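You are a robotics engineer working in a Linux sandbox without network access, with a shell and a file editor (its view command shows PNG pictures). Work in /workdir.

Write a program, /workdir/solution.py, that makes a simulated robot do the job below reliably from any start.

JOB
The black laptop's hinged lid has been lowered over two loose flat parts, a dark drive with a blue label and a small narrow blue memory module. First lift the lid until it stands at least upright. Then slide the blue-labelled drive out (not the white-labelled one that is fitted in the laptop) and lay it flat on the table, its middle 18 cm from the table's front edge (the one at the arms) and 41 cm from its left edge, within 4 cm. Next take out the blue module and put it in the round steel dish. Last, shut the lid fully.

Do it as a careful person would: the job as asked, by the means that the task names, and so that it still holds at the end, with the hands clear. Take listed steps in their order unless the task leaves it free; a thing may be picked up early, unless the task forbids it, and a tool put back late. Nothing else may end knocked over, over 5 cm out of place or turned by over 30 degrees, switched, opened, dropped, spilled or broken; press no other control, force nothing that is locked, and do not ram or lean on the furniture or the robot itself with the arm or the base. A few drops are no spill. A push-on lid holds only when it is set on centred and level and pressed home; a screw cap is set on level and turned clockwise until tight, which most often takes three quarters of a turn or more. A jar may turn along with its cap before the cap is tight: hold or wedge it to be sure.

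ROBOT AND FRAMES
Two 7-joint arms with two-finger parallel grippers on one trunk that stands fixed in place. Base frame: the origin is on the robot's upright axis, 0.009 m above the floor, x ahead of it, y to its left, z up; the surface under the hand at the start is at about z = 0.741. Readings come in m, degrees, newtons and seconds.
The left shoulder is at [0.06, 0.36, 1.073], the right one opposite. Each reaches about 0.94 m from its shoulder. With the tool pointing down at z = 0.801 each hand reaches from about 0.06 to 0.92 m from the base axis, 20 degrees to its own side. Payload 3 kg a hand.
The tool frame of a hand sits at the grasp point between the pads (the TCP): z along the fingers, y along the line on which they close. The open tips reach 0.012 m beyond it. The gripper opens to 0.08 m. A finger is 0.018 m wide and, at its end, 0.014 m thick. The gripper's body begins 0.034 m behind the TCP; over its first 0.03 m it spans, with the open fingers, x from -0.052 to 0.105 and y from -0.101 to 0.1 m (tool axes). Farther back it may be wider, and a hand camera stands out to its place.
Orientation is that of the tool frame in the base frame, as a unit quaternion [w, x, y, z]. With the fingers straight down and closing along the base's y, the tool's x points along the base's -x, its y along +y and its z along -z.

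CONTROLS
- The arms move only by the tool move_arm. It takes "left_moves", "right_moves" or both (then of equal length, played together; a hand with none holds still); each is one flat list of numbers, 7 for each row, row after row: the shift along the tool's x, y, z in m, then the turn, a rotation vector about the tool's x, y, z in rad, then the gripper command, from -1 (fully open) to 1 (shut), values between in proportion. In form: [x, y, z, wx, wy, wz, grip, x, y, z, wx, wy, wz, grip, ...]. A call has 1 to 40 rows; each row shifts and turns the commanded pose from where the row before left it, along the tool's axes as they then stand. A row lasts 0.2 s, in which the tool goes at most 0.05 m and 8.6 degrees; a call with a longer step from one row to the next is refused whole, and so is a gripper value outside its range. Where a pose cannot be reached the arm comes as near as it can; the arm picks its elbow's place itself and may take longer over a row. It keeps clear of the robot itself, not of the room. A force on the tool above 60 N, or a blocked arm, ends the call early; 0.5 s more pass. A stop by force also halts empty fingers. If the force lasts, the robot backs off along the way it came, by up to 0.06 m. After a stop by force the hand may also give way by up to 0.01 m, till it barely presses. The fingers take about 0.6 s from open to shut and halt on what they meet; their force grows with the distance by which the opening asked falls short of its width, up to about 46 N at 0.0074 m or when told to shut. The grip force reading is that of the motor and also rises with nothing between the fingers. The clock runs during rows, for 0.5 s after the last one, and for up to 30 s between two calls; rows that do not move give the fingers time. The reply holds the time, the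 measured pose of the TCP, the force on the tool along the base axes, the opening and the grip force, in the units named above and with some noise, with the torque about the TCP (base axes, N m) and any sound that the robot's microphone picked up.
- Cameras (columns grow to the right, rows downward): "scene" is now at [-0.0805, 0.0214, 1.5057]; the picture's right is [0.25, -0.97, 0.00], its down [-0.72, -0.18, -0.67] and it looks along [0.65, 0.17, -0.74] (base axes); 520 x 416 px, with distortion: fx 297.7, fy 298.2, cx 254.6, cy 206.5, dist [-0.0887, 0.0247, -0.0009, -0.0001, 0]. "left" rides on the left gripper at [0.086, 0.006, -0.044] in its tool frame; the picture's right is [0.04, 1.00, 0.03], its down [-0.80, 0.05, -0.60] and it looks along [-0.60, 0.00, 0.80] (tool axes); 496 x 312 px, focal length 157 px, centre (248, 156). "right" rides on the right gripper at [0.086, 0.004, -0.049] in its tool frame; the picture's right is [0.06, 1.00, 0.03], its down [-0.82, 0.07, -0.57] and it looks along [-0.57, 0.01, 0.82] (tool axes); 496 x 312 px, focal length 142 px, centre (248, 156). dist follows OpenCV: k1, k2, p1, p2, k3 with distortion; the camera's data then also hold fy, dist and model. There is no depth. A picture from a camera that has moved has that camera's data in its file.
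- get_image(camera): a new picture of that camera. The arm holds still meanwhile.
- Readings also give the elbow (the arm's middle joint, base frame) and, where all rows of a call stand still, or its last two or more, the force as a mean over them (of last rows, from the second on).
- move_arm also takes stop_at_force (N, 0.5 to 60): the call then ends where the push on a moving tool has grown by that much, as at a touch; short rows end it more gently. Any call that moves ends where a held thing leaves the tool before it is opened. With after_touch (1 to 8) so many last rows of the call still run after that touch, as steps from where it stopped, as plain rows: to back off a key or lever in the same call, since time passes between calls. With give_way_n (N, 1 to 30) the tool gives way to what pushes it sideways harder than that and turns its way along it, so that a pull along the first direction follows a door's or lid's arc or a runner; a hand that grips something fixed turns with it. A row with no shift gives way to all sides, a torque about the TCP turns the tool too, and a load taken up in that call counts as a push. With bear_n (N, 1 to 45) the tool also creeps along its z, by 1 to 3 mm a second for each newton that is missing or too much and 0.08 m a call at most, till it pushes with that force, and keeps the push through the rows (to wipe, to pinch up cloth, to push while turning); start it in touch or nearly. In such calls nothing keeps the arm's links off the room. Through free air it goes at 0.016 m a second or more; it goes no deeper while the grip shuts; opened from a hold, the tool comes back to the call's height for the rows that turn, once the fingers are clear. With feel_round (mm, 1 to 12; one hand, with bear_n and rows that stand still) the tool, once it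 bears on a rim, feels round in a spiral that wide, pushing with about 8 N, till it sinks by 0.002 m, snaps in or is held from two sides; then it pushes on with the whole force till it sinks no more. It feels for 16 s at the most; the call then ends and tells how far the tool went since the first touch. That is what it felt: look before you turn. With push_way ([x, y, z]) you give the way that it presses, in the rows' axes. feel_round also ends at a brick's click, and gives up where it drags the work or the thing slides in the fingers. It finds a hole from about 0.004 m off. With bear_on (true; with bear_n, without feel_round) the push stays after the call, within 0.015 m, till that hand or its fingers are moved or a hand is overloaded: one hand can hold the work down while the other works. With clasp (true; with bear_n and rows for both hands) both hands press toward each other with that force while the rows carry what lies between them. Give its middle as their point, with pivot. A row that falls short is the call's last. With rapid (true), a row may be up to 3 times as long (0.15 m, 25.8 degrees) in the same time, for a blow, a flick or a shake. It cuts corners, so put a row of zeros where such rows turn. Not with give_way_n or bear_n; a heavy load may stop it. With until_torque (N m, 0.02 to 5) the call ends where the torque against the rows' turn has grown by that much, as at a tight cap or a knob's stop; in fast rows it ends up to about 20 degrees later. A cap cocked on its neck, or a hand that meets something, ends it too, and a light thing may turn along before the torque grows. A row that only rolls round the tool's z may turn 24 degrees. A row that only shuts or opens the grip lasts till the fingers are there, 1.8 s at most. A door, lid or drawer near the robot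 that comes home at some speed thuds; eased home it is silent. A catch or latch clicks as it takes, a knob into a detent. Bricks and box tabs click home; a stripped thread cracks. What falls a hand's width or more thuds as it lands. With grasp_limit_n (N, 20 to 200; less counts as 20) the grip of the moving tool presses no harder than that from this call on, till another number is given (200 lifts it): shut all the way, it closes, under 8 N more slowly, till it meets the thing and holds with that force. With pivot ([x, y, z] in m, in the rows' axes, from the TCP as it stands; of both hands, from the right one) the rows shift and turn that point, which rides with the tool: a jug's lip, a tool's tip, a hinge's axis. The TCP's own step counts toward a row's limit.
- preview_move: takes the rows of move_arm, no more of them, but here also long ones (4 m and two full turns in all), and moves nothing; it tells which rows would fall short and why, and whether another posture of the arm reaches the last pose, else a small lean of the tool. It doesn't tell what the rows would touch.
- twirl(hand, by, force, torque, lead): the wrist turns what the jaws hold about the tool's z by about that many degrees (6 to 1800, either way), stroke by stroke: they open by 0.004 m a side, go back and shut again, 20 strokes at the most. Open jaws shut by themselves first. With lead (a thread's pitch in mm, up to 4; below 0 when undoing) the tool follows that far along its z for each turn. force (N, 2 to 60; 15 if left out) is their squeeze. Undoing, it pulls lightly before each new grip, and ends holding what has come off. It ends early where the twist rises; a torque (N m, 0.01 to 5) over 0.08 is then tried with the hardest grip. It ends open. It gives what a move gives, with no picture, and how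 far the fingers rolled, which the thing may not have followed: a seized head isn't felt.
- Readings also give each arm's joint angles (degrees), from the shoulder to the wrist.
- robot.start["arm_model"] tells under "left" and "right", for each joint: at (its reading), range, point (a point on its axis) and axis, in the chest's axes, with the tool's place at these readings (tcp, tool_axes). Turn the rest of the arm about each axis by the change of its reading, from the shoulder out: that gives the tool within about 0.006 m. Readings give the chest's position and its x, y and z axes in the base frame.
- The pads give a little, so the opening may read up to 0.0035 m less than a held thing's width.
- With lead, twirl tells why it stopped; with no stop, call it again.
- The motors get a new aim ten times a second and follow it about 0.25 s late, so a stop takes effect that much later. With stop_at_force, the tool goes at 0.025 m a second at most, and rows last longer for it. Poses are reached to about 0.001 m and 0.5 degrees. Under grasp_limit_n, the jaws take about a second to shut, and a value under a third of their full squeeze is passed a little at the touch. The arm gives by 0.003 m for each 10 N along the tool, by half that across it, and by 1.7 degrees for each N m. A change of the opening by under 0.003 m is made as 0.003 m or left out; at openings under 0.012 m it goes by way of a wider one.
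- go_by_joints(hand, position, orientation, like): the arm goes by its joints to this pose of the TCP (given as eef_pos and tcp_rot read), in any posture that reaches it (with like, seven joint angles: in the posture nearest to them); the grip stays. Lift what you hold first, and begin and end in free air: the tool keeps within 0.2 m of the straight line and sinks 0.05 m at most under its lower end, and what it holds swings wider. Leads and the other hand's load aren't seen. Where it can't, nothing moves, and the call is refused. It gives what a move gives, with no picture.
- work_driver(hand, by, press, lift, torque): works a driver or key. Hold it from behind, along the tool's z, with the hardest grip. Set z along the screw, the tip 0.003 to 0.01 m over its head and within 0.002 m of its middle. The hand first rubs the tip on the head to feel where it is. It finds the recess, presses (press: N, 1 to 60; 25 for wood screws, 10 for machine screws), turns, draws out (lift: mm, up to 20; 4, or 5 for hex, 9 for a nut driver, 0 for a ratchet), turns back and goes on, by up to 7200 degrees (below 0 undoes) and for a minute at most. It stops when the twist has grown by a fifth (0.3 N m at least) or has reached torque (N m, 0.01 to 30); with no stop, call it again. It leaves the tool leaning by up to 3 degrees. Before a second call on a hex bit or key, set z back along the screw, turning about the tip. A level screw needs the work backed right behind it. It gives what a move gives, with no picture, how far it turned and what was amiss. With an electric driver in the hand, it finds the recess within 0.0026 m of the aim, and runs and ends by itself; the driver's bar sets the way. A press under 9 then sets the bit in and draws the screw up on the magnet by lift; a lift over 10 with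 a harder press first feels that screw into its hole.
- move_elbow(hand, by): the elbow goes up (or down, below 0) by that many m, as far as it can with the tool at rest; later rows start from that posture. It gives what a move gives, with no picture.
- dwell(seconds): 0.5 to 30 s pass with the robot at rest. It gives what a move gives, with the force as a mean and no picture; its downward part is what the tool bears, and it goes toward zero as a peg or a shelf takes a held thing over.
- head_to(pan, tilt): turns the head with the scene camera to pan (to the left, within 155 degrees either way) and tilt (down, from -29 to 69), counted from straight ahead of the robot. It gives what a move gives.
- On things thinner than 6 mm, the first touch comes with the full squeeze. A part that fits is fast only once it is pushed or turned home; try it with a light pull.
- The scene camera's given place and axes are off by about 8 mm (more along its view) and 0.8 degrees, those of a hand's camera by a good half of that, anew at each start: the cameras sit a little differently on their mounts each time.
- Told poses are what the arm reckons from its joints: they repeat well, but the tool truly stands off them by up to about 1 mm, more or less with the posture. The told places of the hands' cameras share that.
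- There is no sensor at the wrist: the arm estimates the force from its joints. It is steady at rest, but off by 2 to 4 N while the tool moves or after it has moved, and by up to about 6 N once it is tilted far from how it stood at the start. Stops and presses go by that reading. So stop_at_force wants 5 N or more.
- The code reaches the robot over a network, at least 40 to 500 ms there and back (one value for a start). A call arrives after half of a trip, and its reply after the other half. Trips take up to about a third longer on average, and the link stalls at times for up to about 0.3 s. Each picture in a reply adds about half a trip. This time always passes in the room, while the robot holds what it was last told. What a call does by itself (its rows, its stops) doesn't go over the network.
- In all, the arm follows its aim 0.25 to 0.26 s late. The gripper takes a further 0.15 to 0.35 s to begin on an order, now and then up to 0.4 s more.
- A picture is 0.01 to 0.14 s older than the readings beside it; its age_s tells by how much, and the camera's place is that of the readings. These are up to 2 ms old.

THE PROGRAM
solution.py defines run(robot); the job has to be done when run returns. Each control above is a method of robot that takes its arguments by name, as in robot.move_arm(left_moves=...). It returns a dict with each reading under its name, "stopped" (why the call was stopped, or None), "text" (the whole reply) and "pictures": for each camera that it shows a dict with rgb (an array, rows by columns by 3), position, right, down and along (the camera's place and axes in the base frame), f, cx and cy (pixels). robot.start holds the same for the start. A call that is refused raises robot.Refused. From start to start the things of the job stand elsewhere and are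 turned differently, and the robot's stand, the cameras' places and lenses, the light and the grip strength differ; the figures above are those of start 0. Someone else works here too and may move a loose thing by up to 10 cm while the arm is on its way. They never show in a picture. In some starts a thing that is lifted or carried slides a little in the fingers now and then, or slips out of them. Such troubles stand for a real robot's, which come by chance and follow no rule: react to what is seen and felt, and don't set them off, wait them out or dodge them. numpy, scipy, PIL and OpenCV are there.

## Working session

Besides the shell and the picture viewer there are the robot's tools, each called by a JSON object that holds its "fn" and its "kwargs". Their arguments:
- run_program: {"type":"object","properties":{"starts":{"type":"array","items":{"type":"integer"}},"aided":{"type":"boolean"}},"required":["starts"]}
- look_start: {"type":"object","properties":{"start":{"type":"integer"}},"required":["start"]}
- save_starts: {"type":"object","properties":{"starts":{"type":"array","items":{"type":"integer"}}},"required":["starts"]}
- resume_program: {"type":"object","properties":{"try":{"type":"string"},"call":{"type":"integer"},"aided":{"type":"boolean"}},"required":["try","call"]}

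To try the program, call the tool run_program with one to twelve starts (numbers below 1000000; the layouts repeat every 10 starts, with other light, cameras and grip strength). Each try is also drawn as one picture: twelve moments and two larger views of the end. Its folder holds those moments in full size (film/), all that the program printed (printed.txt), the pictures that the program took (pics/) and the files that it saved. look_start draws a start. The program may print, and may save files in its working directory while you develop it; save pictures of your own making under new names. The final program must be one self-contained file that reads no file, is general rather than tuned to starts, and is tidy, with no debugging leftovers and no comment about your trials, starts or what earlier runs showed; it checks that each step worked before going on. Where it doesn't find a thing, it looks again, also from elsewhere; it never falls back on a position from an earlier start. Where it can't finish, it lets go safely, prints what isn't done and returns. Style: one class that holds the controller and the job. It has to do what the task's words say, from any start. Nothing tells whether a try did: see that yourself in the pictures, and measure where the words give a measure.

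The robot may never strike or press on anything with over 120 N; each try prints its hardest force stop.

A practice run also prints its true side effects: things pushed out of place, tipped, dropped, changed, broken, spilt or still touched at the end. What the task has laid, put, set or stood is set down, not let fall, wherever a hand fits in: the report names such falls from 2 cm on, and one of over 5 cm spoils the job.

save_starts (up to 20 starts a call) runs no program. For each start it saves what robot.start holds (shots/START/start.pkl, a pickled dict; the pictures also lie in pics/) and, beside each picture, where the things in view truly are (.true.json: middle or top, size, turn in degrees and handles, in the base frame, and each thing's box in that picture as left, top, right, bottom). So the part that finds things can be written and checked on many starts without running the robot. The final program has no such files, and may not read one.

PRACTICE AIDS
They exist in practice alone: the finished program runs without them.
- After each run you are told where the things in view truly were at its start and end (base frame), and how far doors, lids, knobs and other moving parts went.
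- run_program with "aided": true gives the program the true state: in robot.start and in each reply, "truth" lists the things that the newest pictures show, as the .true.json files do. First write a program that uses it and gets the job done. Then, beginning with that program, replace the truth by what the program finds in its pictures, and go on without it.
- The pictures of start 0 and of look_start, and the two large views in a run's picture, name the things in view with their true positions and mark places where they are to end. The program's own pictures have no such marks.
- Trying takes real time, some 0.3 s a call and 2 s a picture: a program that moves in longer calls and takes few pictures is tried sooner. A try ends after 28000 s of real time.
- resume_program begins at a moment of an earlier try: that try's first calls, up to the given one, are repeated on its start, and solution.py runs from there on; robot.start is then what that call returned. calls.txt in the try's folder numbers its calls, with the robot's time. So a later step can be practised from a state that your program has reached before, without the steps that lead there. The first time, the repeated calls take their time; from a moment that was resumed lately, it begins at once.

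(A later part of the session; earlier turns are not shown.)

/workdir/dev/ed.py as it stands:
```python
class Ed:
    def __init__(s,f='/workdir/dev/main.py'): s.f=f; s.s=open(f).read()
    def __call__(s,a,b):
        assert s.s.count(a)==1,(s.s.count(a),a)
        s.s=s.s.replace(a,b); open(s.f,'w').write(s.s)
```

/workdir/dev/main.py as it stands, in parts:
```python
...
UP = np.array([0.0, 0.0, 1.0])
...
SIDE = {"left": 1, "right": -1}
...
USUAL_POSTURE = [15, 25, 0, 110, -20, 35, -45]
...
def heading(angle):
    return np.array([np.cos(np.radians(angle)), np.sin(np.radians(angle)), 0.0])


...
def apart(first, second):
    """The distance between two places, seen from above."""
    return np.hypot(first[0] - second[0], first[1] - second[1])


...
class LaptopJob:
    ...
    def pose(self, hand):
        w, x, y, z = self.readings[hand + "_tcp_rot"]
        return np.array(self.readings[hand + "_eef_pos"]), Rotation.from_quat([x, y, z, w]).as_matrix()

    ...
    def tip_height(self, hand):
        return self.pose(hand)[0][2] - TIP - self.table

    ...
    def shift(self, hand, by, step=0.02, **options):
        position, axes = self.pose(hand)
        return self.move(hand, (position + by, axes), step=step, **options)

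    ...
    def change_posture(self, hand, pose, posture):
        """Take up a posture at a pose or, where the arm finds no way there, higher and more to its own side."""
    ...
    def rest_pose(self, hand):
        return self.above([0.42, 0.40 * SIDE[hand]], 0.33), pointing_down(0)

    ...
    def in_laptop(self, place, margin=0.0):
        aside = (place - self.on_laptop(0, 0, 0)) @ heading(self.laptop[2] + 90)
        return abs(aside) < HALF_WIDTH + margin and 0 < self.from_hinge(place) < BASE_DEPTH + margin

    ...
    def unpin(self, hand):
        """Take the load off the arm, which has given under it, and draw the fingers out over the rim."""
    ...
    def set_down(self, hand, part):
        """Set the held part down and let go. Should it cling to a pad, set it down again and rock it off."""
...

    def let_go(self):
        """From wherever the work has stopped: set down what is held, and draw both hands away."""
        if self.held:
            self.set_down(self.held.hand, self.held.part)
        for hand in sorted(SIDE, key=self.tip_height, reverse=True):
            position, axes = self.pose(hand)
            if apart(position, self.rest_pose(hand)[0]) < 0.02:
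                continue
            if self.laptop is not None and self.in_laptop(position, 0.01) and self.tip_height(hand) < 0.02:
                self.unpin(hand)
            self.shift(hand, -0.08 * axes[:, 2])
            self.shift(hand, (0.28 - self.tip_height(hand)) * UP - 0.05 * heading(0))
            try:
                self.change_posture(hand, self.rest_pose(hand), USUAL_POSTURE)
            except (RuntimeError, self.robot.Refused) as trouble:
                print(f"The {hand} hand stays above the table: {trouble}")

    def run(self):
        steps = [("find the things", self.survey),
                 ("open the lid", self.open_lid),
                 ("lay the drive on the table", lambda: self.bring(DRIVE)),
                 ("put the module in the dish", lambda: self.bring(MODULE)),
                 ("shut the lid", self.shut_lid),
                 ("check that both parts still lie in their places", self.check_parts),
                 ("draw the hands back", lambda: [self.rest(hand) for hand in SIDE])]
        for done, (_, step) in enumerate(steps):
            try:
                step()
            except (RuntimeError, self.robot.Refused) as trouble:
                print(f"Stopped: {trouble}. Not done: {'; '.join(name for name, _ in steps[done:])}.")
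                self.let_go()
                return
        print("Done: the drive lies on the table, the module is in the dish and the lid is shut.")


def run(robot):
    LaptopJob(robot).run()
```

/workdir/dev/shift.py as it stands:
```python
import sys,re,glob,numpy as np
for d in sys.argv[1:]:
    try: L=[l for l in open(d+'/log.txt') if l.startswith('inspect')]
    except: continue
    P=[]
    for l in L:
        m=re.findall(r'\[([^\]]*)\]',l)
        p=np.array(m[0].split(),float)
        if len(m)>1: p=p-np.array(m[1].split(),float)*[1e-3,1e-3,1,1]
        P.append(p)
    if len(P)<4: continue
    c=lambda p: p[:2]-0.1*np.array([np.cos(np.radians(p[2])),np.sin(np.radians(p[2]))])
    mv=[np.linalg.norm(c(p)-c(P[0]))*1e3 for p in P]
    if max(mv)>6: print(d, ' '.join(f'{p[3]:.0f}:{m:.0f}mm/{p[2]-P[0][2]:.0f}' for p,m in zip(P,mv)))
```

{"fn": "run_program", "kwargs": {"starts": [33,42,68,88,89,90,91,94,95,96], "aided": true}}

```text
start 33: the program ran to its end; ended at 326 s after 177 calls; force stops 0; side effects: none; picture: runs/028_start33/film.png
truly, at the start (base frame, m): laptop screen lid middle [0.778, 0.003, 0.794], turned to 15.0 degrees (shut 0.0, open 130.0); solid state drive middle [0.714, -0.069, 0.762], turned 38.0 degrees; table front strip top [0.4, -0.374, 0.748], turned -93.0 degrees; steel screw dish middle [0.456, 0.103, 0.759], turned -63.0 degrees; tweezer leaf middle [0.626, -0.222, 0.753], turned to -0.0 degrees (shut 0.0, open 3.0); steel tweezers middle [0.626, -0.217, 0.749], turned 88.0 degrees; yellow-capped precision screwdriver middle [0.72, -0.291, 0.753], turned 27.0 degrees; long black and orange screwdriver middle [0.813, -0.192, 0.756], turned -1.0 degrees; thick black screwdriver middle [0.807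, -0.209, 0.758], turned 3.0 degrees; right laptop speaker middle [0.674, -0.029, 0.755], turned -106.0 degrees; slim pink screwdriver middle [0.767, -0.24, 0.752], turned -178.0 degrees
truly, at the end (base frame, m): laptop screen lid middle [0.772, 0.002, 0.769], turned to -0.0 degrees (shut 0.0, open 130.0); solid state drive middle [0.473, -0.077, 0.751], turned 104.0 degrees; table front strip top [0.4, -0.374, 0.748], turned -93.0 degrees; blue memory module middle [0.454, 0.102, 0.753], turned -177.0 degrees; steel screw dish middle [0.457, 0.102, 0.759], turned -62.0 degrees; old laptop keyboard middle [0.609, -0.575, 0.751], turned -147.0 degrees; tweezer leaf middle [0.626, -0.222, 0.753], turned to -0.0 degrees (shut 0.0, open 3.0); steel tweezers middle [0.626, -0.217, 0.749], turned 88.0 degrees; laptop top case middle [0.613, -0.581, 0.752], turned -147.0 degrees; silver foil tape middle [0.609, -0.614, 0.754], turned to -0.0 degrees (shut 0.0, open 150.0); clear purple screwdriver middle [0.68, 0.202, 0.753], turned 19.0 degrees; yellow-capped precision screwdriver middle [0.72, -0.291, 0.753], turned 27.0 degrees
truly, parts that move: laptop screen lid turns from 0 (shut) to 130 (open) degrees: 15 at the start, -0 to 98 on the way, -0 at the end; tweezer leaf turns from 0 (shut) to 3 (open) degrees: -0 at the start, -0 to -0 on the way, -0 at the end; silver foil tape turns from 0 (shut) to 150 (open) degrees: -0 at the start, -0 to -0 on the way, -0 at the end
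Done: the drive lies on the table, the module is in the dish and the lid is shut.

start 42: the program ran to its end; ended at 331 s after 168 calls; force stops 0; side effects: none; picture: runs/028_start42/film.png
truly, at the start (base frame, m): laptop screen lid middle [0.789, -0.01, 0.795], turned to 15.0 degrees (shut 0.0, open 130.0); solid state drive middle [0.769, -0.082, 0.762], turned 87.0 degrees; table front strip top [0.388, -0.373, 0.749], turned -97.0 degrees; steel screw dish middle [0.501, 0.232, 0.76], turned -104.0 degrees; tweezer leaf middle [0.622, -0.33, 0.754], turned to -0.0 degrees (shut 0.0, open 3.0); clear purple screwdriver middle [0.771, 0.209, 0.754], turned -9.0 degrees; steel tweezers middle [0.623, -0.324, 0.75], turned 81.0 degrees
truly, at the end (base frame, m): laptop screen lid middle [0.783, -0.018, 0.77], turned to -0.0 degrees (shut 0.0, open 130.0); solid state drive middle [0.481, -0.082, 0.753], turned 89.0 degrees; table front strip top [0.388, -0.373, 0.749], turned -97.0 degrees; blue memory module middle [0.499, 0.233, 0.754], turned 129.0 degrees; steel screw dish middle [0.501, 0.232, 0.76], turned -104.0 degrees; tweezer leaf middle [0.622, -0.33, 0.754], turned to -0.0 degrees (shut 0.0, open 3.0); steel tweezers middle [0.623, -0.324, 0.75], turned 81.0 degrees; old laptop keyboard middle [0.573, -0.588, 0.752], turned -94.0 degrees; laptop top case middle [0.58, -0.588, 0.753], turned -94.0 degrees; silver foil tape middle [0.604, -0.612, 0.755], turned to -0.0 degrees (shut 0.0, open 150.0); keyboard ribbon fold middle [0.655, -0.582, 0.765], turned to -1.6 degrees (shut 0.0, open 80.0); keyboard ribbon end middle [0.67, -0.581, 0.771], turned to -0.0 degrees (shut 0.0, open 80.0)
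truly, parts that move: laptop screen lid turns from 0 (shut) to 130 (open) degrees: 15 at the start, -0 to 96.6 on the way, -0 at the end; tweezer leaf turns from 0 (shut) to 3 (open) degrees: -0 at the start, -0 to -0 on the way, -0 at the end; silver foil tape turns from 0 (shut) to 150 (open) degrees: -0 at the start, -0 to -0 on the way, -0 at the end; keyboard ribbon fold turns from 0 (shut) to 80 (open) degrees: -1.6 at the start, -1.6 to -1.6 on the way, -1.6 at the end; keyboard ribbon end turns from 0 (shut) to 80 (open) degrees: -0 at the start, -0 to -0 on the way, -0 at the end
Done: the drive lies on the table, the module is in the dish and the lid is shut.

start 68: the program ran to its end; ended at 351 s after 166 calls; force stops 0; side effects: none; picture: runs/028_start68/film.png
truly, at the start (base frame, m): laptop screen lid middle [0.772, 0.025, 0.792], turned to 15.0 degrees (shut 0.0, open 130.0); solid state drive middle [0.728, -0.052, 0.76], turned -77.0 degrees; table front strip top [0.444, -0.38, 0.746], turned -88.0 degrees; steel screw dish middle [0.466, 0.23, 0.758], turned 151.0 degrees; tweezer leaf middle [0.676, -0.224, 0.751], turned to -0.0 degrees (shut 0.0, open 3.0); steel tweezers middle [0.68, -0.22, 0.747], turned 46.0 degrees; yellow-capped precision screwdriver middle [0.792, -0.25, 0.752], turned -4.0 degrees; long black and orange screwdriver middle [0.841, -0.165, 0.754], turned 4.0 degrees; thick black screwdriver middle [0.837, -0.182, 0.756], turned 8.0 degrees; clear purple screwdriver middle [0.658, 0.225, 0.751], turned 6.0 degrees; right laptop speaker middle [0.682, -0.036, 0.753], turned -89.0 degrees; slim pink screwdriver middle [0.816, -0.22, 0.75], turned 176.0 degrees
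truly, at the end (base frame, m): laptop screen lid middle [0.766, 0.029, 0.767], turned to -0.0 degrees (shut 0.0, open 130.0); solid state drive middle [0.489, -0.077, 0.75], turned -81.0 degrees; table front strip top [0.444, -0.38, 0.746], turned -88.0 degrees; blue memory module middle [0.464, 0.232, 0.752], turned 140.0 degrees; steel screw dish middle [0.466, 0.23, 0.758], turned 151.0 degrees; old laptop keyboard middle [0.652, -0.553, 0.749], turned -115.0 degrees; clear purple screwdriver middle [0.658, 0.225, 0.751], turned 6.0 degrees; laptop top case middle [0.659, -0.555, 0.751], turned -115.0 degrees; tweezer leaf middle [0.676, -0.224, 0.751], turned to -0.0 degrees (shut 0.0, open 3.0)
truly, parts that move: laptop screen lid turns from 0 (shut) to 130 (open) degrees: 15 at the start, -0 to 96.8 on the way, -0 at the end; tweezer leaf turns from 0 (shut) to 3 (open) degrees: -0 at the start, -0 to -0 on the way, -0 at the end; silver foil tape turns from 0 (shut) to 150 (open) degrees: -0 at the start, -0 to -0 on the way, -0 at the end
Done: the drive lies on the table, the module is in the dish and the lid is shut.

start 88: the program ran to its end; ended at 346 s after 169 calls; force stops 0; side effects: none; picture: runs/028_start88/film.png
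truly, at the start (base frame, m): laptop screen lid middle [0.772, 0.025, 0.792], turned to 15.0 degrees (shut 0.0, open 130.0); solid state drive middle [0.728, -0.052, 0.76], turned -77.0 degrees; table front strip top [0.444, -0.38, 0.746], turned -88.0 degrees; steel screw dish middle [0.466, 0.23, 0.758], turned 151.0 degrees; tweezer leaf middle [0.676, -0.224, 0.751], turned to -0.0 degrees (shut 0.0, open 3.0)
truly, at the end (base frame, m): laptop screen lid middle [0.767, 0.027, 0.767], turned to -0.0 degrees (shut 0.0, open 130.0); solid state drive middle [0.489, -0.079, 0.75], turned -81.0 degrees; table front strip top [0.444, -0.38, 0.746], turned -88.0 degrees; blue memory module middle [0.461, 0.237, 0.752], turned 126.0 degrees; steel screw dish middle [0.466, 0.23, 0.758], turned 151.0 degrees; old laptop keyboard middle [0.652, -0.553, 0.749], turned -115.0 degrees; clear purple screwdriver middle [0.658, 0.225, 0.751], turned 6.0 degrees; laptop top case middle [0.659, -0.555, 0.751], turned -115.0 degrees; tweezer leaf middle [0.676, -0.224, 0.751], turned to -0.0 degrees (shut 0.0, open 3.0)
truly, parts that move: laptop screen lid turns from 0 (shut) to 130 (open) degrees: 15 at the start, -0 to 100.6 on the way, -0 at the end; tweezer leaf turns from 0 (shut) to 3 (open) degrees: -0 at the start, -0 to -0 on the way, -0 at the end; silver foil tape turns from 0 (shut) to 150 (open) degrees: -0 at the start, -0 to -0 on the way, -0 at the end
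Done: the drive lies on the table, the module is in the dish and the lid is shut.

start 89: the program ran to its end; ended at 317 s after 165 calls; force stops 0; side effects: none; picture: runs/028_start89/film.png
truly, at the start (base frame, m): laptop screen lid middle [0.799, -0.05, 0.788], turned to 15.0 degrees (shut 0.0, open 130.0); solid state drive middle [0.774, -0.126, 0.757], turned -129.0 degrees; table front strip top [0.403, -0.416, 0.743], turned -97.0 degrees; steel screw dish middle [0.502, 0.139, 0.754], turned 114.0 degrees; clear purple screwdriver middle [0.67, 0.14, 0.748], turned 37.0 degrees; tweezer leaf middle [0.665, -0.311, 0.748], turned to -0.0 degrees (shut 0.0, open 3.0); steel tweezers middle [0.669, -0.308, 0.743], turned 40.0 degrees; green socket board middle [0.812, 0.089, 0.752], turned -81.0 degrees; right laptop speaker middle [0.719, -0.124, 0.749], turned -81.0 degrees; left laptop speaker middle [0.707, -0.004, 0.749], turned -81.0 degrees
truly, at the end (base frame, m): laptop screen lid middle [0.795, -0.049, 0.763], turned to -0.0 degrees (shut 0.0, open 130.0); solid state drive middle [0.492, -0.124, 0.746], turned -96.0 degrees; table front strip top [0.403, -0.416, 0.743], turned -97.0 degrees; blue memory module middle [0.5, 0.141, 0.748], turned 134.0 degrees; steel screw dish middle [0.502, 0.139, 0.754], turned 114.0 degrees; tweezer leaf middle [0.665, -0.311, 0.748], turned to -0.0 degrees (shut 0.0, open 3.0); steel tweezers middle [0.669, -0.308, 0.743], turned 40.0 degrees; keyboard ribbon end middle [0.666, -0.552, 0.764], turned to -0.0 degrees (shut 0.0, open 80.0); keyboard ribbon fold middle [0.656, -0.563, 0.759], turned to -1.6 degrees (shut 0.0, open 80.0); old laptop keyboard middle [0.598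, -0.621, 0.746], turned -53.0 degrees; laptop top case middle [0.603, -0.616, 0.747], turned -53.0 degrees; silver foil tape middle [0.637, -0.619, 0.749], turned to -0.0 degrees (shut 0.0, open 150.0)
truly, parts that move: laptop screen lid turns from 0 (shut) to 130 (open) degrees: 15 at the start, -0 to 101.5 on the way, -0 at the end; tweezer leaf turns from 0 (shut) to 3 (open) degrees: -0 at the start, -0 to -0 on the way, -0 at the end; keyboard ribbon end turns from 0 (shut) to 80 (open) degrees: -0 at the start, -0 to -0 on the way, -0 at the end; keyboard ribbon fold turns from 0 (shut) to 80 (open) degrees: -1.6 at the start, -1.6 to -1.6 on the way, -1.6 at the end; silver foil tape turns from 0 (shut) to 150 (open) degrees: -0 at the start, -0 to -0 on the way, -0 at the end
Done: the drive lies on the table, the module is in the dish and the lid is shut.

start 90: the program ran to its end; ended at 293 s after 151 calls; force stops 0; side effects: none; picture: runs/028_start90/film.png
truly, at the start (base frame, m): laptop screen lid middle [0.736, 0.161, 0.787], turned to 15.0 degrees (shut 0.0, open 130.0); solid state drive middle [0.745, 0.078, 0.755], turned 166.0 degrees; table front strip top [0.43, -0.286, 0.741], turned -83.0 degrees; steel screw dish middle [0.31, 0.231, 0.752], turned -64.0 degrees; clear purple screwdriver middle [0.658, 0.37, 0.746], turned 61.0 degrees; green socket board middle [0.694, 0.295, 0.75], turned -58.0 degrees; left laptop speaker middle [0.633, 0.168, 0.748], turned -58.0 degrees; memory module middle [0.677, 0.172, 0.748], turned -58.0 degrees; tweezer leaf middle [0.63, -0.122, 0.746], turned to -0.0 degrees (shut 0.0, open 3.0); steel tweezers middle [0.633, -0.118, 0.742], turned 52.0 degrees; opened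 laptop middle [0.732, 0.159, 0.748], turned -58.0 degrees; yellow-capped precision screwdriver middle [0.709, -0.161, 0.746], turned 30.0 degrees
truly, at the end (base frame, m): laptop screen lid middle [0.732, 0.158, 0.762], turned to -0.0 degrees (shut 0.0, open 130.0); solid state drive middle [0.457, 0.015, 0.744], turned -89.0 degrees; table front strip top [0.43, -0.286, 0.741], turned -83.0 degrees; blue memory module middle [0.32, 0.227, 0.746], turned 163.0 degrees; steel screw dish middle [0.312, 0.23, 0.752], turned -64.0 degrees; clear purple screwdriver middle [0.658, 0.37, 0.746], turned 61.0 degrees; old laptop keyboard middle [0.675, -0.446, 0.744], turned -29.0 degrees; laptop top case middle [0.677, -0.439, 0.745], turned -29.0 degrees; keyboard ribbon fold middle [0.703, -0.369, 0.757], turned to -1.6 degrees (shut 0.0, open 80.0); keyboard ribbon end middle [0.708, -0.355, 0.763], turned to -0.0 degrees (shut 0.0, open 80.0)
truly, parts that move: laptop screen lid turns from 0 (shut) to 130 (open) degrees: 15 at the start, -0 to 102.7 on the way, -0 at the end; tweezer leaf turns from 0 (shut) to 3 (open) degrees: -0 at the start, -0 to -0 on the way, -0 at the end; keyboard ribbon fold turns from 0 (shut) to 80 (open) degrees: -1.6 at the start, -1.6 to -1.6 on the way, -1.6 at the end; silver foil tape turns from 0 (shut) to 150 (open) degrees: -0 at the start, -0 to -0 on the way, -0 at the end; keyboard ribbon end turns from 0 (shut) to 80 (open) degrees: -0 at the start, -0 to -0 on the way, -0 at the end
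Done: the drive lies on the table, the module is in the dish and the lid is shut.

start 91: the program ran to its end; ended at 296 s after 158 calls; force stops 0; side effects: none; picture: runs/028_start91/film.png
truly, at the start (base frame, m): laptop screen lid middle [0.732, 0.068, 0.794], turned to 15.0 degrees (shut 0.0, open 130.0); solid state drive middle [0.727, -0.006, 0.763], turned -36.0 degrees; table front strip top [0.428, -0.358, 0.749], turned -85.0 degrees; steel screw dish middle [0.326, 0.219, 0.76], turned -105.0 degrees; clear purple screwdriver middle [0.606, 0.228, 0.754], turned 16.0 degrees; tweezer leaf middle [0.664, -0.202, 0.754], turned to -0.0 degrees (shut 0.0, open 3.0); green socket board middle [0.711, 0.206, 0.758], turned -67.0 degrees; steel tweezers middle [0.667, -0.198, 0.749], turned 52.0 degrees; right laptop speaker middle [0.672, -0.023, 0.755], turned -67.0 degrees
truly, at the end (base frame, m): laptop screen lid middle [0.727, 0.067, 0.769], turned to -0.0 degrees (shut 0.0, open 130.0); solid state drive middle [0.46, -0.054, 0.752], turned -89.0 degrees; table front strip top [0.428, -0.358, 0.749], turned -85.0 degrees; blue memory module middle [0.324, 0.22, 0.754], turned -31.0 degrees; steel screw dish middle [0.326, 0.22, 0.76], turned -105.0 degrees; clear purple screwdriver middle [0.606, 0.228, 0.754], turned 16.0 degrees; old laptop keyboard middle [0.664, -0.522, 0.752], turned -62.0 degrees; laptop top case middle [0.669, -0.518, 0.753], turned -62.0 degrees; keyboard ribbon fold middle [0.729, -0.473, 0.765], turned to -1.6 degrees (shut 0.0, open 80.0); silver foil tape middle [0.702, -0.525, 0.755], turned to -0.0 degrees (shut 0.0, open 150.0); keyboard ribbon end middle [0.741, -0.464, 0.77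], turned to -0.0 degrees (shut 0.0, open 80.0)
truly, parts that move: laptop screen lid turns from 0 (shut) to 130 (open) degrees: 15 at the start, -0 to 102 on the way, -0 at the end; tweezer leaf turns from 0 (shut) to 3 (open) degrees: -0 at the start, -0 to -0 on the way, -0 at the end; keyboard ribbon fold turns from 0 (shut) to 80 (open) degrees: -1.6 at the start, -1.6 to -1.6 on the way, -1.6 at the end; silver foil tape turns from 0 (shut) to 150 (open) degrees: -0 at the start, -0 to -0 on the way, -0 at the end; keyboard ribbon end turns from 0 (shut) to 80 (open) degrees: -0 at the start, -0 to -0 on the way, -0 at the end
Done: the drive lies on the table, the module is in the dish and the lid is shut.

start 94: the program ran to its end; ended at 327 s after 157 calls; force stops 0; side effects: none; picture: runs/028_start94/film.png
truly, at the start (base frame, m): laptop screen lid middle [0.739, -0.011, 0.794], turned to 15.0 degrees (shut 0.0, open 130.0); solid state drive middle [0.715, -0.096, 0.762], turned 65.0 degrees; table front strip top [0.396, -0.412, 0.748], turned -91.0 degrees; steel screw dish middle [0.459, 0.146, 0.76], turned -21.0 degrees; clear purple screwdriver middle [0.656, 0.215, 0.754], turned 12.0 degrees; tweezer leaf middle [0.646, -0.28, 0.753], turned to -0.0 degrees (shut 0.0, open 3.0); right laptop speaker middle [0.661, -0.087, 0.755], turned -79.0 degrees; steel tweezers middle [0.649, -0.276, 0.749], turned 46.0 degrees; hard drive middle [0.729, -0.1, 0.755], turned -79.0 degrees; yellow-capped precision screwdriver middle [0.699, -0.328, 0.754], turned 37.0 degrees; long black and orange screwdriver middle [0.801, -0.214, 0.756], turned 2.0 degrees; green socket board middle [0.748, 0.128, 0.758], turned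 -79.0 degrees; left laptop speaker middle [0.646, 0.032, 0.755], turned -79.0 degrees; thick black screwdriver middle [0.797, -0.231, 0.758], turned 5.0 degrees; memory module middle [0.688, 0.02, 0.756], turned -79.0 degrees
truly, at the end (base frame, m): laptop screen lid middle [0.735, -0.01, 0.769], turned to -0.0 degrees (shut 0.0, open 130.0); solid state drive middle [0.455, -0.114, 0.752], turned 90.0 degrees; table front strip top [0.396, -0.412, 0.748], turned -91.0 degrees; blue memory module middle [0.458, 0.147, 0.754], turned 137.0 degrees; steel screw dish middle [0.459, 0.146, 0.76], turned -21.0 degrees; tweezer leaf middle [0.646, -0.28, 0.753], turned to -0.0 degrees (shut 0.0, open 3.0); old laptop keyboard middle [0.615, -0.597, 0.752], turned -81.0 degrees; yellow-capped precision screwdriver middle [0.699, -0.328, 0.754], turned 37.0 degrees; clear purple screwdriver middle [0.656, 0.215, 0.754], turned 12.0 degrees; laptop top case middle [0.622, -0.595, 0.753], turned -81.0 degrees; keyboard ribbon fold middle [0.693, -0.573, 0.765], turned to -1.6 degrees (shut 0.0, open 80.0); silver foil tape middle [0.65, -0.613, 0.755], turned to -0.0 degrees (shut 0.0, open 150.0)
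truly, parts that move: laptop screen lid turns from 0 (shut) to 130 (open) degrees: 15 at the start, -0 to 100.5 on the way, -0 at the end; tweezer leaf turns from 0 (shut) to 3 (open) degrees: -0 at the start, -0 to -0 on the way, -0 at the end; keyboard ribbon fold turns from 0 (shut) to 80 (open) degrees: -1.6 at the start, -1.6 to -1.6 on the way, -1.6 at the end; silver foil tape turns from 0 (shut) to 150 (open) degrees: -0 at the start, -0 to -0 on the way, -0 at the end; keyboard ribbon end turns from 0 (shut) to 80 (open) degrees: -0 at the start, -0 to -0 on the way, -0 at the end
Done: the drive lies on the table, the module is in the dish and the lid is shut.

start 95: the program ran to its end; ended at 308 s after 164 calls; force stops 0; side effects: none; picture: runs/028_start95/film.png
truly, at the start (base frame, m): laptop screen lid middle [0.757, 0.078, 0.797], turned to 15.0 degrees (shut 0.0, open 130.0); solid state drive middle [0.746, -0.006, 0.766], turned -105.0 degrees; table front strip top [0.396, -0.324, 0.752], turned -90.0 degrees; steel screw dish middle [0.435, 0.113, 0.763], turned 167.0 degrees; clear purple screwdriver middle [0.661, 0.292, 0.757], turned -19.0 degrees; left laptop speaker middle [0.656, 0.102, 0.758], turned -68.0 degrees; tweezer leaf middle [0.646, -0.176, 0.757], turned to -0.0 degrees (shut 0.0, open 3.0); steel tweezers middle [0.649, -0.172, 0.752], turned 47.0 degrees; green socket board middle [0.738, 0.216, 0.761], turned -68.0 degrees; memory module middle [0.7, 0.098, 0.759], turned -68.0 degrees; yellow-capped precision screwdriver middle [0.724, -0.23, 0.757], turned 35.0 degrees
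truly, at the end (base frame, m): laptop screen lid middle [0.751, 0.078, 0.772], turned to -0.0 degrees (shut 0.0, open 130.0); solid state drive middle [0.455, -0.024, 0.755], turned -96.0 degrees; table front strip top [0.396, -0.324, 0.752], turned -90.0 degrees; blue memory module middle [0.432, 0.113, 0.757], turned -7.0 degrees; steel screw dish middle [0.435, 0.113, 0.763], turned 167.0 degrees; old laptop keyboard middle [0.604, -0.522, 0.755], turned -81.0 degrees; clear purple screwdriver middle [0.661, 0.292, 0.757], turned -19.0 degrees; laptop top case middle [0.611, -0.52, 0.756], turned -81.0 degrees; silver foil tape middle [0.639, -0.538, 0.758], turned to -0.0 degrees (shut 0.0, open 150.0); keyboard ribbon fold middle [0.682, -0.497, 0.768], turned to -1.6 degrees (shut 0.0, open 80.0); keyboard ribbon end middle [0.696, -0.493, 0.773], turned to -0.0 degrees (shut 0.0, open 80.0)
truly, parts that move: laptop screen lid turns from 0 (shut) to 130 (open) degrees: 15 at the start, -0 to 101 on the way, -0 at the end; tweezer leaf turns from 0 (shut) to 3 (open) degrees: -0 at the start, -0 to -0 on the way, -0 at the end; silver foil tape turns from 0 (shut) to 150 (open) degrees: -0 at the start, -0 to -0 on the way, -0 at the end; keyboard ribbon fold turns from 0 (shut) to 80 (open) degrees: -1.6 at the start, -1.6 to -1.6 on the way, -1.6 at the end; keyboard ribbon end turns from 0 (shut) to 80 (open) degrees: -0 at the start, -0 to -0 on the way, -0 at the end
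Done: the drive lies on the table, the module is in the dish and the lid is shut.

start 96: the program ran to its end; ended at 339 s after 160 calls; force stops 0; side effects: none; picture: runs/028_start96/film.png
truly, at the start (base frame, m): laptop screen lid middle [0.778, 0.025, 0.801], turned to 15.0 degrees (shut 0.0, open 130.0); solid state drive middle [0.773, -0.072, 0.769], turned 144.0 degrees; table front strip top [0.444, -0.391, 0.756], turned -87.0 degrees; steel screw dish middle [0.402, 0.092, 0.767], turned 103.0 degrees; tweezer leaf middle [0.705, -0.238, 0.761], turned to -0.0 degrees (shut 0.0, open 3.0); steel tweezers middle [0.705, -0.233, 0.756], turned 91.0 degrees; right laptop speaker middle [0.712, -0.061, 0.762], turned -71.0 degrees; long black and orange screwdriver middle [0.836, -0.167, 0.763], turned 5.0 degrees; thick black screwdriver middle [0.833, -0.185, 0.765], turned 9.0 degrees; clear purple screwdriver middle [0.631, 0.199, 0.761], turned 34.0 degrees; hard drive middle [0.782, -0.063, 0.762], turned -71.0 degrees; slim pink screwdriver middle [0.795, -0.219, 0.759], turned -172.0 degrees; yellow-capped precision screwdriver middle [0.822, -0.259, 0.761], turned -13.0 degrees; left laptop speaker middle [0.679, 0.054, 0.762], turned -71.0 degrees; green socket board middle [0.766, 0.165, 0.765], turned -71.0 degrees; memory module middle [0.723, 0.048, 0.763], turned -71.0 degrees
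truly, at the end (base frame, m): laptop screen lid middle [0.773, 0.026, 0.776], turned to -0.0 degrees (shut 0.0, open 130.0); solid state drive middle [0.482, -0.088, 0.759], turned 85.0 degrees; table front strip top [0.444, -0.391, 0.756], turned -87.0 degrees; blue memory module middle [0.399, 0.092, 0.761], turned -11.0 degrees; steel screw dish middle [0.402, 0.092, 0.767], turned 103.0 degrees; clear purple screwdriver middle [0.631, 0.199, 0.761], turned 34.0 degrees; old laptop keyboard middle [0.681, -0.566, 0.759], turned -122.0 degrees
truly, parts that move: laptop screen lid turns from 0 (shut) to 130 (open) degrees: 15 at the start, -0 to 101.6 on the way, -0 at the end; tweezer leaf turns from 0 (shut) to 3 (open) degrees: -0 at the start, -0 to -0 on the way, -0 at the end
Done: the drive lies on the table, the module is in the dish and the lid is shut.
```

```bash
cd /workdir && python dev/sm.py runs/028_* | cut -c1-300; python dev/shift.py runs/028_*; python - <<'EOF'
import sys,re; sys.path.insert(0,'/workdir/dev')
from ed import Ed
e=Ed()
s=open('dev/main.py').read()
old=s[s.index('    def let_go(self'):s.index('    def run(self')]
e(old,'''    def withdraw(self, hand):
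        """From wherever the work has stopped: set down what the hand holds, and draw it away."""
        if self.held and self.held.hand == hand:
            self.set_down(hand, self.held.part)
        position, axes = self.pose(hand)
        if self.laptop is not None and self.in_laptop(position, 0.01) and self.tip_height(hand) < 0.02:
            self.unpin(hand)
        elif apart(position, self.rest_pose(hand)[0]) > 0.02:
            self.shift(hand, -0.08 * axes[:, 2])
            self.shift(hand, (0.28 - self.tip_height(hand)) * UP - 0.05 * heading(0))
            self.change_posture(hand, self.rest_pose(hand), USUAL_POSTURE)

    def let_go(self):
        for hand in sorted(SIDE, key=self.tip_height, reverse=True):
            try:
                self.withdraw(hand)
            except (RuntimeError, self.robot.Refused) as trouble:
                print(f"The {hand} hand stays above the table: {trouble}")

''')
s=open('dev/main.py').read()
import ast,collections
names=collections.Counter(re.findall(r'[A-Za-z_][A-Za-z_0-9]*',s))
t=ast.parse(s)
for n in ast.walk(t):
    if isinstance(n,(ast.FunctionDef,ast.ClassDef)) and names[n.name]<2: print('unused def',n.name)
    if isinstance(n,ast.Name) and isinstance(n.ctx,ast.Store) and names[n.id]<2: print('unused',n.id)
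    if isinstance(n,ast.FunctionDef):
        used={x.id for x in ast.walk(n) if isinstance(x,ast.Name) and isinstance(x.ctx,ast.Load)}
        for a in n.args.args:
            if a.arg not in used: print('unused arg',n.name,a.arg)
        for x in ast.walk(n):
            if isinstance(x,ast.Name) and isinstance(x.ctx,ast.Store) and x.id not in used and x.id!='_': print('unused local',n.name,x.id)
EOF
grep -n -i "truth\|open(\|pickle\|trial\|start [0-9]" dev/main.py; awk 'length>120' dev/main.py; cp dev/main.py solution.py; python -c "import solution"; wc -l solution.py
```

```text
33: Ir15 pin12.9 sw5N sw5N Ir97 pkr11.8 ok lean5 pkl9.2 ok Ir97 pin5.8 sw6N CFalse(p19 [6.5, 14.5, 3.4, -0.7] 0.76) pin45.2FAIL Ir53 pin13.2 sw6N Ir22 shut-0.8 Ir-0
42: Il16 pin11.7 sw2N sw4N Ir97 pkr11.9 ok pkl8.6 ok Ir97 pin6.2 sw4N pin12.8 sw9N Ir24 shut0.4 Ir1
68: Il15 pin15.8 sw6N sw3N Il96 pkr10.4 ok pkl7.7 ok Il96 pin5.5 sw4N pin12.0 sw6N Il21 shut3.1 Il-1
88: Il13(e[2.0, 6.9, 0.8, -1.9] p4) pin14.6 sw5N sw6N Il98(e[2.1, 7.9, 1.1, -2.5] p6)(sh0.67 p6) pkr11.9 ok pkl7.9 SLIP pkl0.1 ok Il98(e[1.8, 8.1, 1.0, -2.4] p19)(sh0.62 p19) pin5.5 sw6N pin11.1 sw8N Il19(e[1.8, 6.7, 1.1, -2.1] p22) shut16.2 Il-3(e[2.3, 5.7, 1.0, -2.6] p23)
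89: Il14 pin11.3 sw1N sw3N Il100 pkr11.6 ok lean5 pkl8.4 ok Il100 pin5.2 sw2N pin11.6 sw4N Il20 shut15.2 Il-3(e[-0.7, 2.2, 0.2, -3.1] p22)
90: Il16 pin11.9 sw6N sw1N Il102(e[-4.1, -6.6, -0.4, 0.4] p6) pkl10.8 ok pkl5.7 ok Il102(e[-4.0, -6.6, -0.2, 0.4] p17) pin5.6 sw4N pin12.6 sw4N Il22(e[-3.3, -6.8, -0.5, 0.7] p20) shut17.9 Il1(e[-3.7, -7.3, -0.6, 0.9] p21)
91: Il15 pin11.6 sw7N sw4N Il101 pkr10.6 ok pkl7.9 ok Il101 pin5.6 sw2N pin11.9 sw3N Il21 shut18.0 Il0
94: Il15 pin12.2 sw4N sw2N Il99 pkr11.3 ok pkl8.1 ok Il99 pin5.5 sw8N pin12.4 sw7N Il22 shut15.1 Il-1
95: Il15 pin11.8 sw1N sw4N Il101 pkr11.0 ok pkl8.1 ok Il101 pin5.5 sw4N pin12.1 sw6N Il22 shut12.3 Il0
96: Il15 pin12.1 sw3N sw3N Il101 pkr10.7 ok pkl8.5 ok Il101 pin5.2 sw2N pin11.6 sw8N Il20 shut14.3 Il-0
runs/028_start42 15:0mm/0 96:4mm/-1 97:4mm/-1 22:9mm/-2 0:7mm/-3
unused def __init__
189:        def misses(trial):
190:            return ((outline(guess + trial * spread)[0] - edges) * normals).sum(1)
192:        def cost(trial):
193:            miss = misses(trial)[found] / max(0.6, reach / 5)
194:            return np.r_[2 * np.sign(miss) * np.sqrt(np.log1p(miss ** 2)), trial]
1095 solution.py
```

```bash
cd /workdir && sed -i 's/\btrial\b/candidate/g' dev/main.py && awk 'length>120' dev/main.py; cp dev/main.py solution.py && python -c "import solution; print('imports')" && grep -c -i "truth\|pickle\|_log" solution.py; ls runs | tail -3; sed -n '/def withdraw/,$p' solution.py
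```

```text
imports
0
028_start94
028_start95
028_start96
    def withdraw(self, hand):
        """From wherever the work has stopped: set down what the hand holds, and draw it away."""
        if self.held and self.held.hand == hand:
            self.set_down(hand, self.held.part)
        position, axes = self.pose(hand)
        if self.laptop is not None and self.in_laptop(position, 0.01) and self.tip_height(hand) < 0.02:
            self.unpin(hand)
        elif apart(position, self.rest_pose(hand)[0]) > 0.02:
            self.shift(hand, -0.08 * axes[:, 2])
            self.shift(hand, (0.28 - self.tip_height(hand)) * UP - 0.05 * heading(0))
            self.change_posture(hand, self.rest_pose(hand), USUAL_POSTURE)

    def let_go(self):
        for hand in sorted(SIDE, key=self.tip_height, reverse=True):
            try:
                self.withdraw(hand)
            except (RuntimeError, self.robot.Refused) as trouble:
                print(f"The {hand} hand stays above the table: {trouble}")

    def run(self):
        steps = [("find the things", self.survey),
                 ("open the lid", self.open_lid),
                 ("lay the drive on the table", lambda: self.bring(DRIVE)),
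                 ("put the module in the dish", lambda: self.bring(MODULE)),
                 ("shut the lid", self.shut_lid),
                 ("check that both parts still lie in their places", self.check_parts),
                 ("draw the hands back", lambda: [self.rest(hand) for hand in SIDE])]
        for done, (_, step) in enumerate(steps):
            try:
                step()
            except (RuntimeError, self.robot.Refused) as trouble:
                print(f"Stopped: {trouble}. Not done: {'; '.join(name for name, _ in steps[done:])}.")
                self.let_go()
                return
        print("Done: the drive lies on the table, the module is in the dish and the lid is shut.")


def run(robot):
    LaptopJob(robot).run()
```

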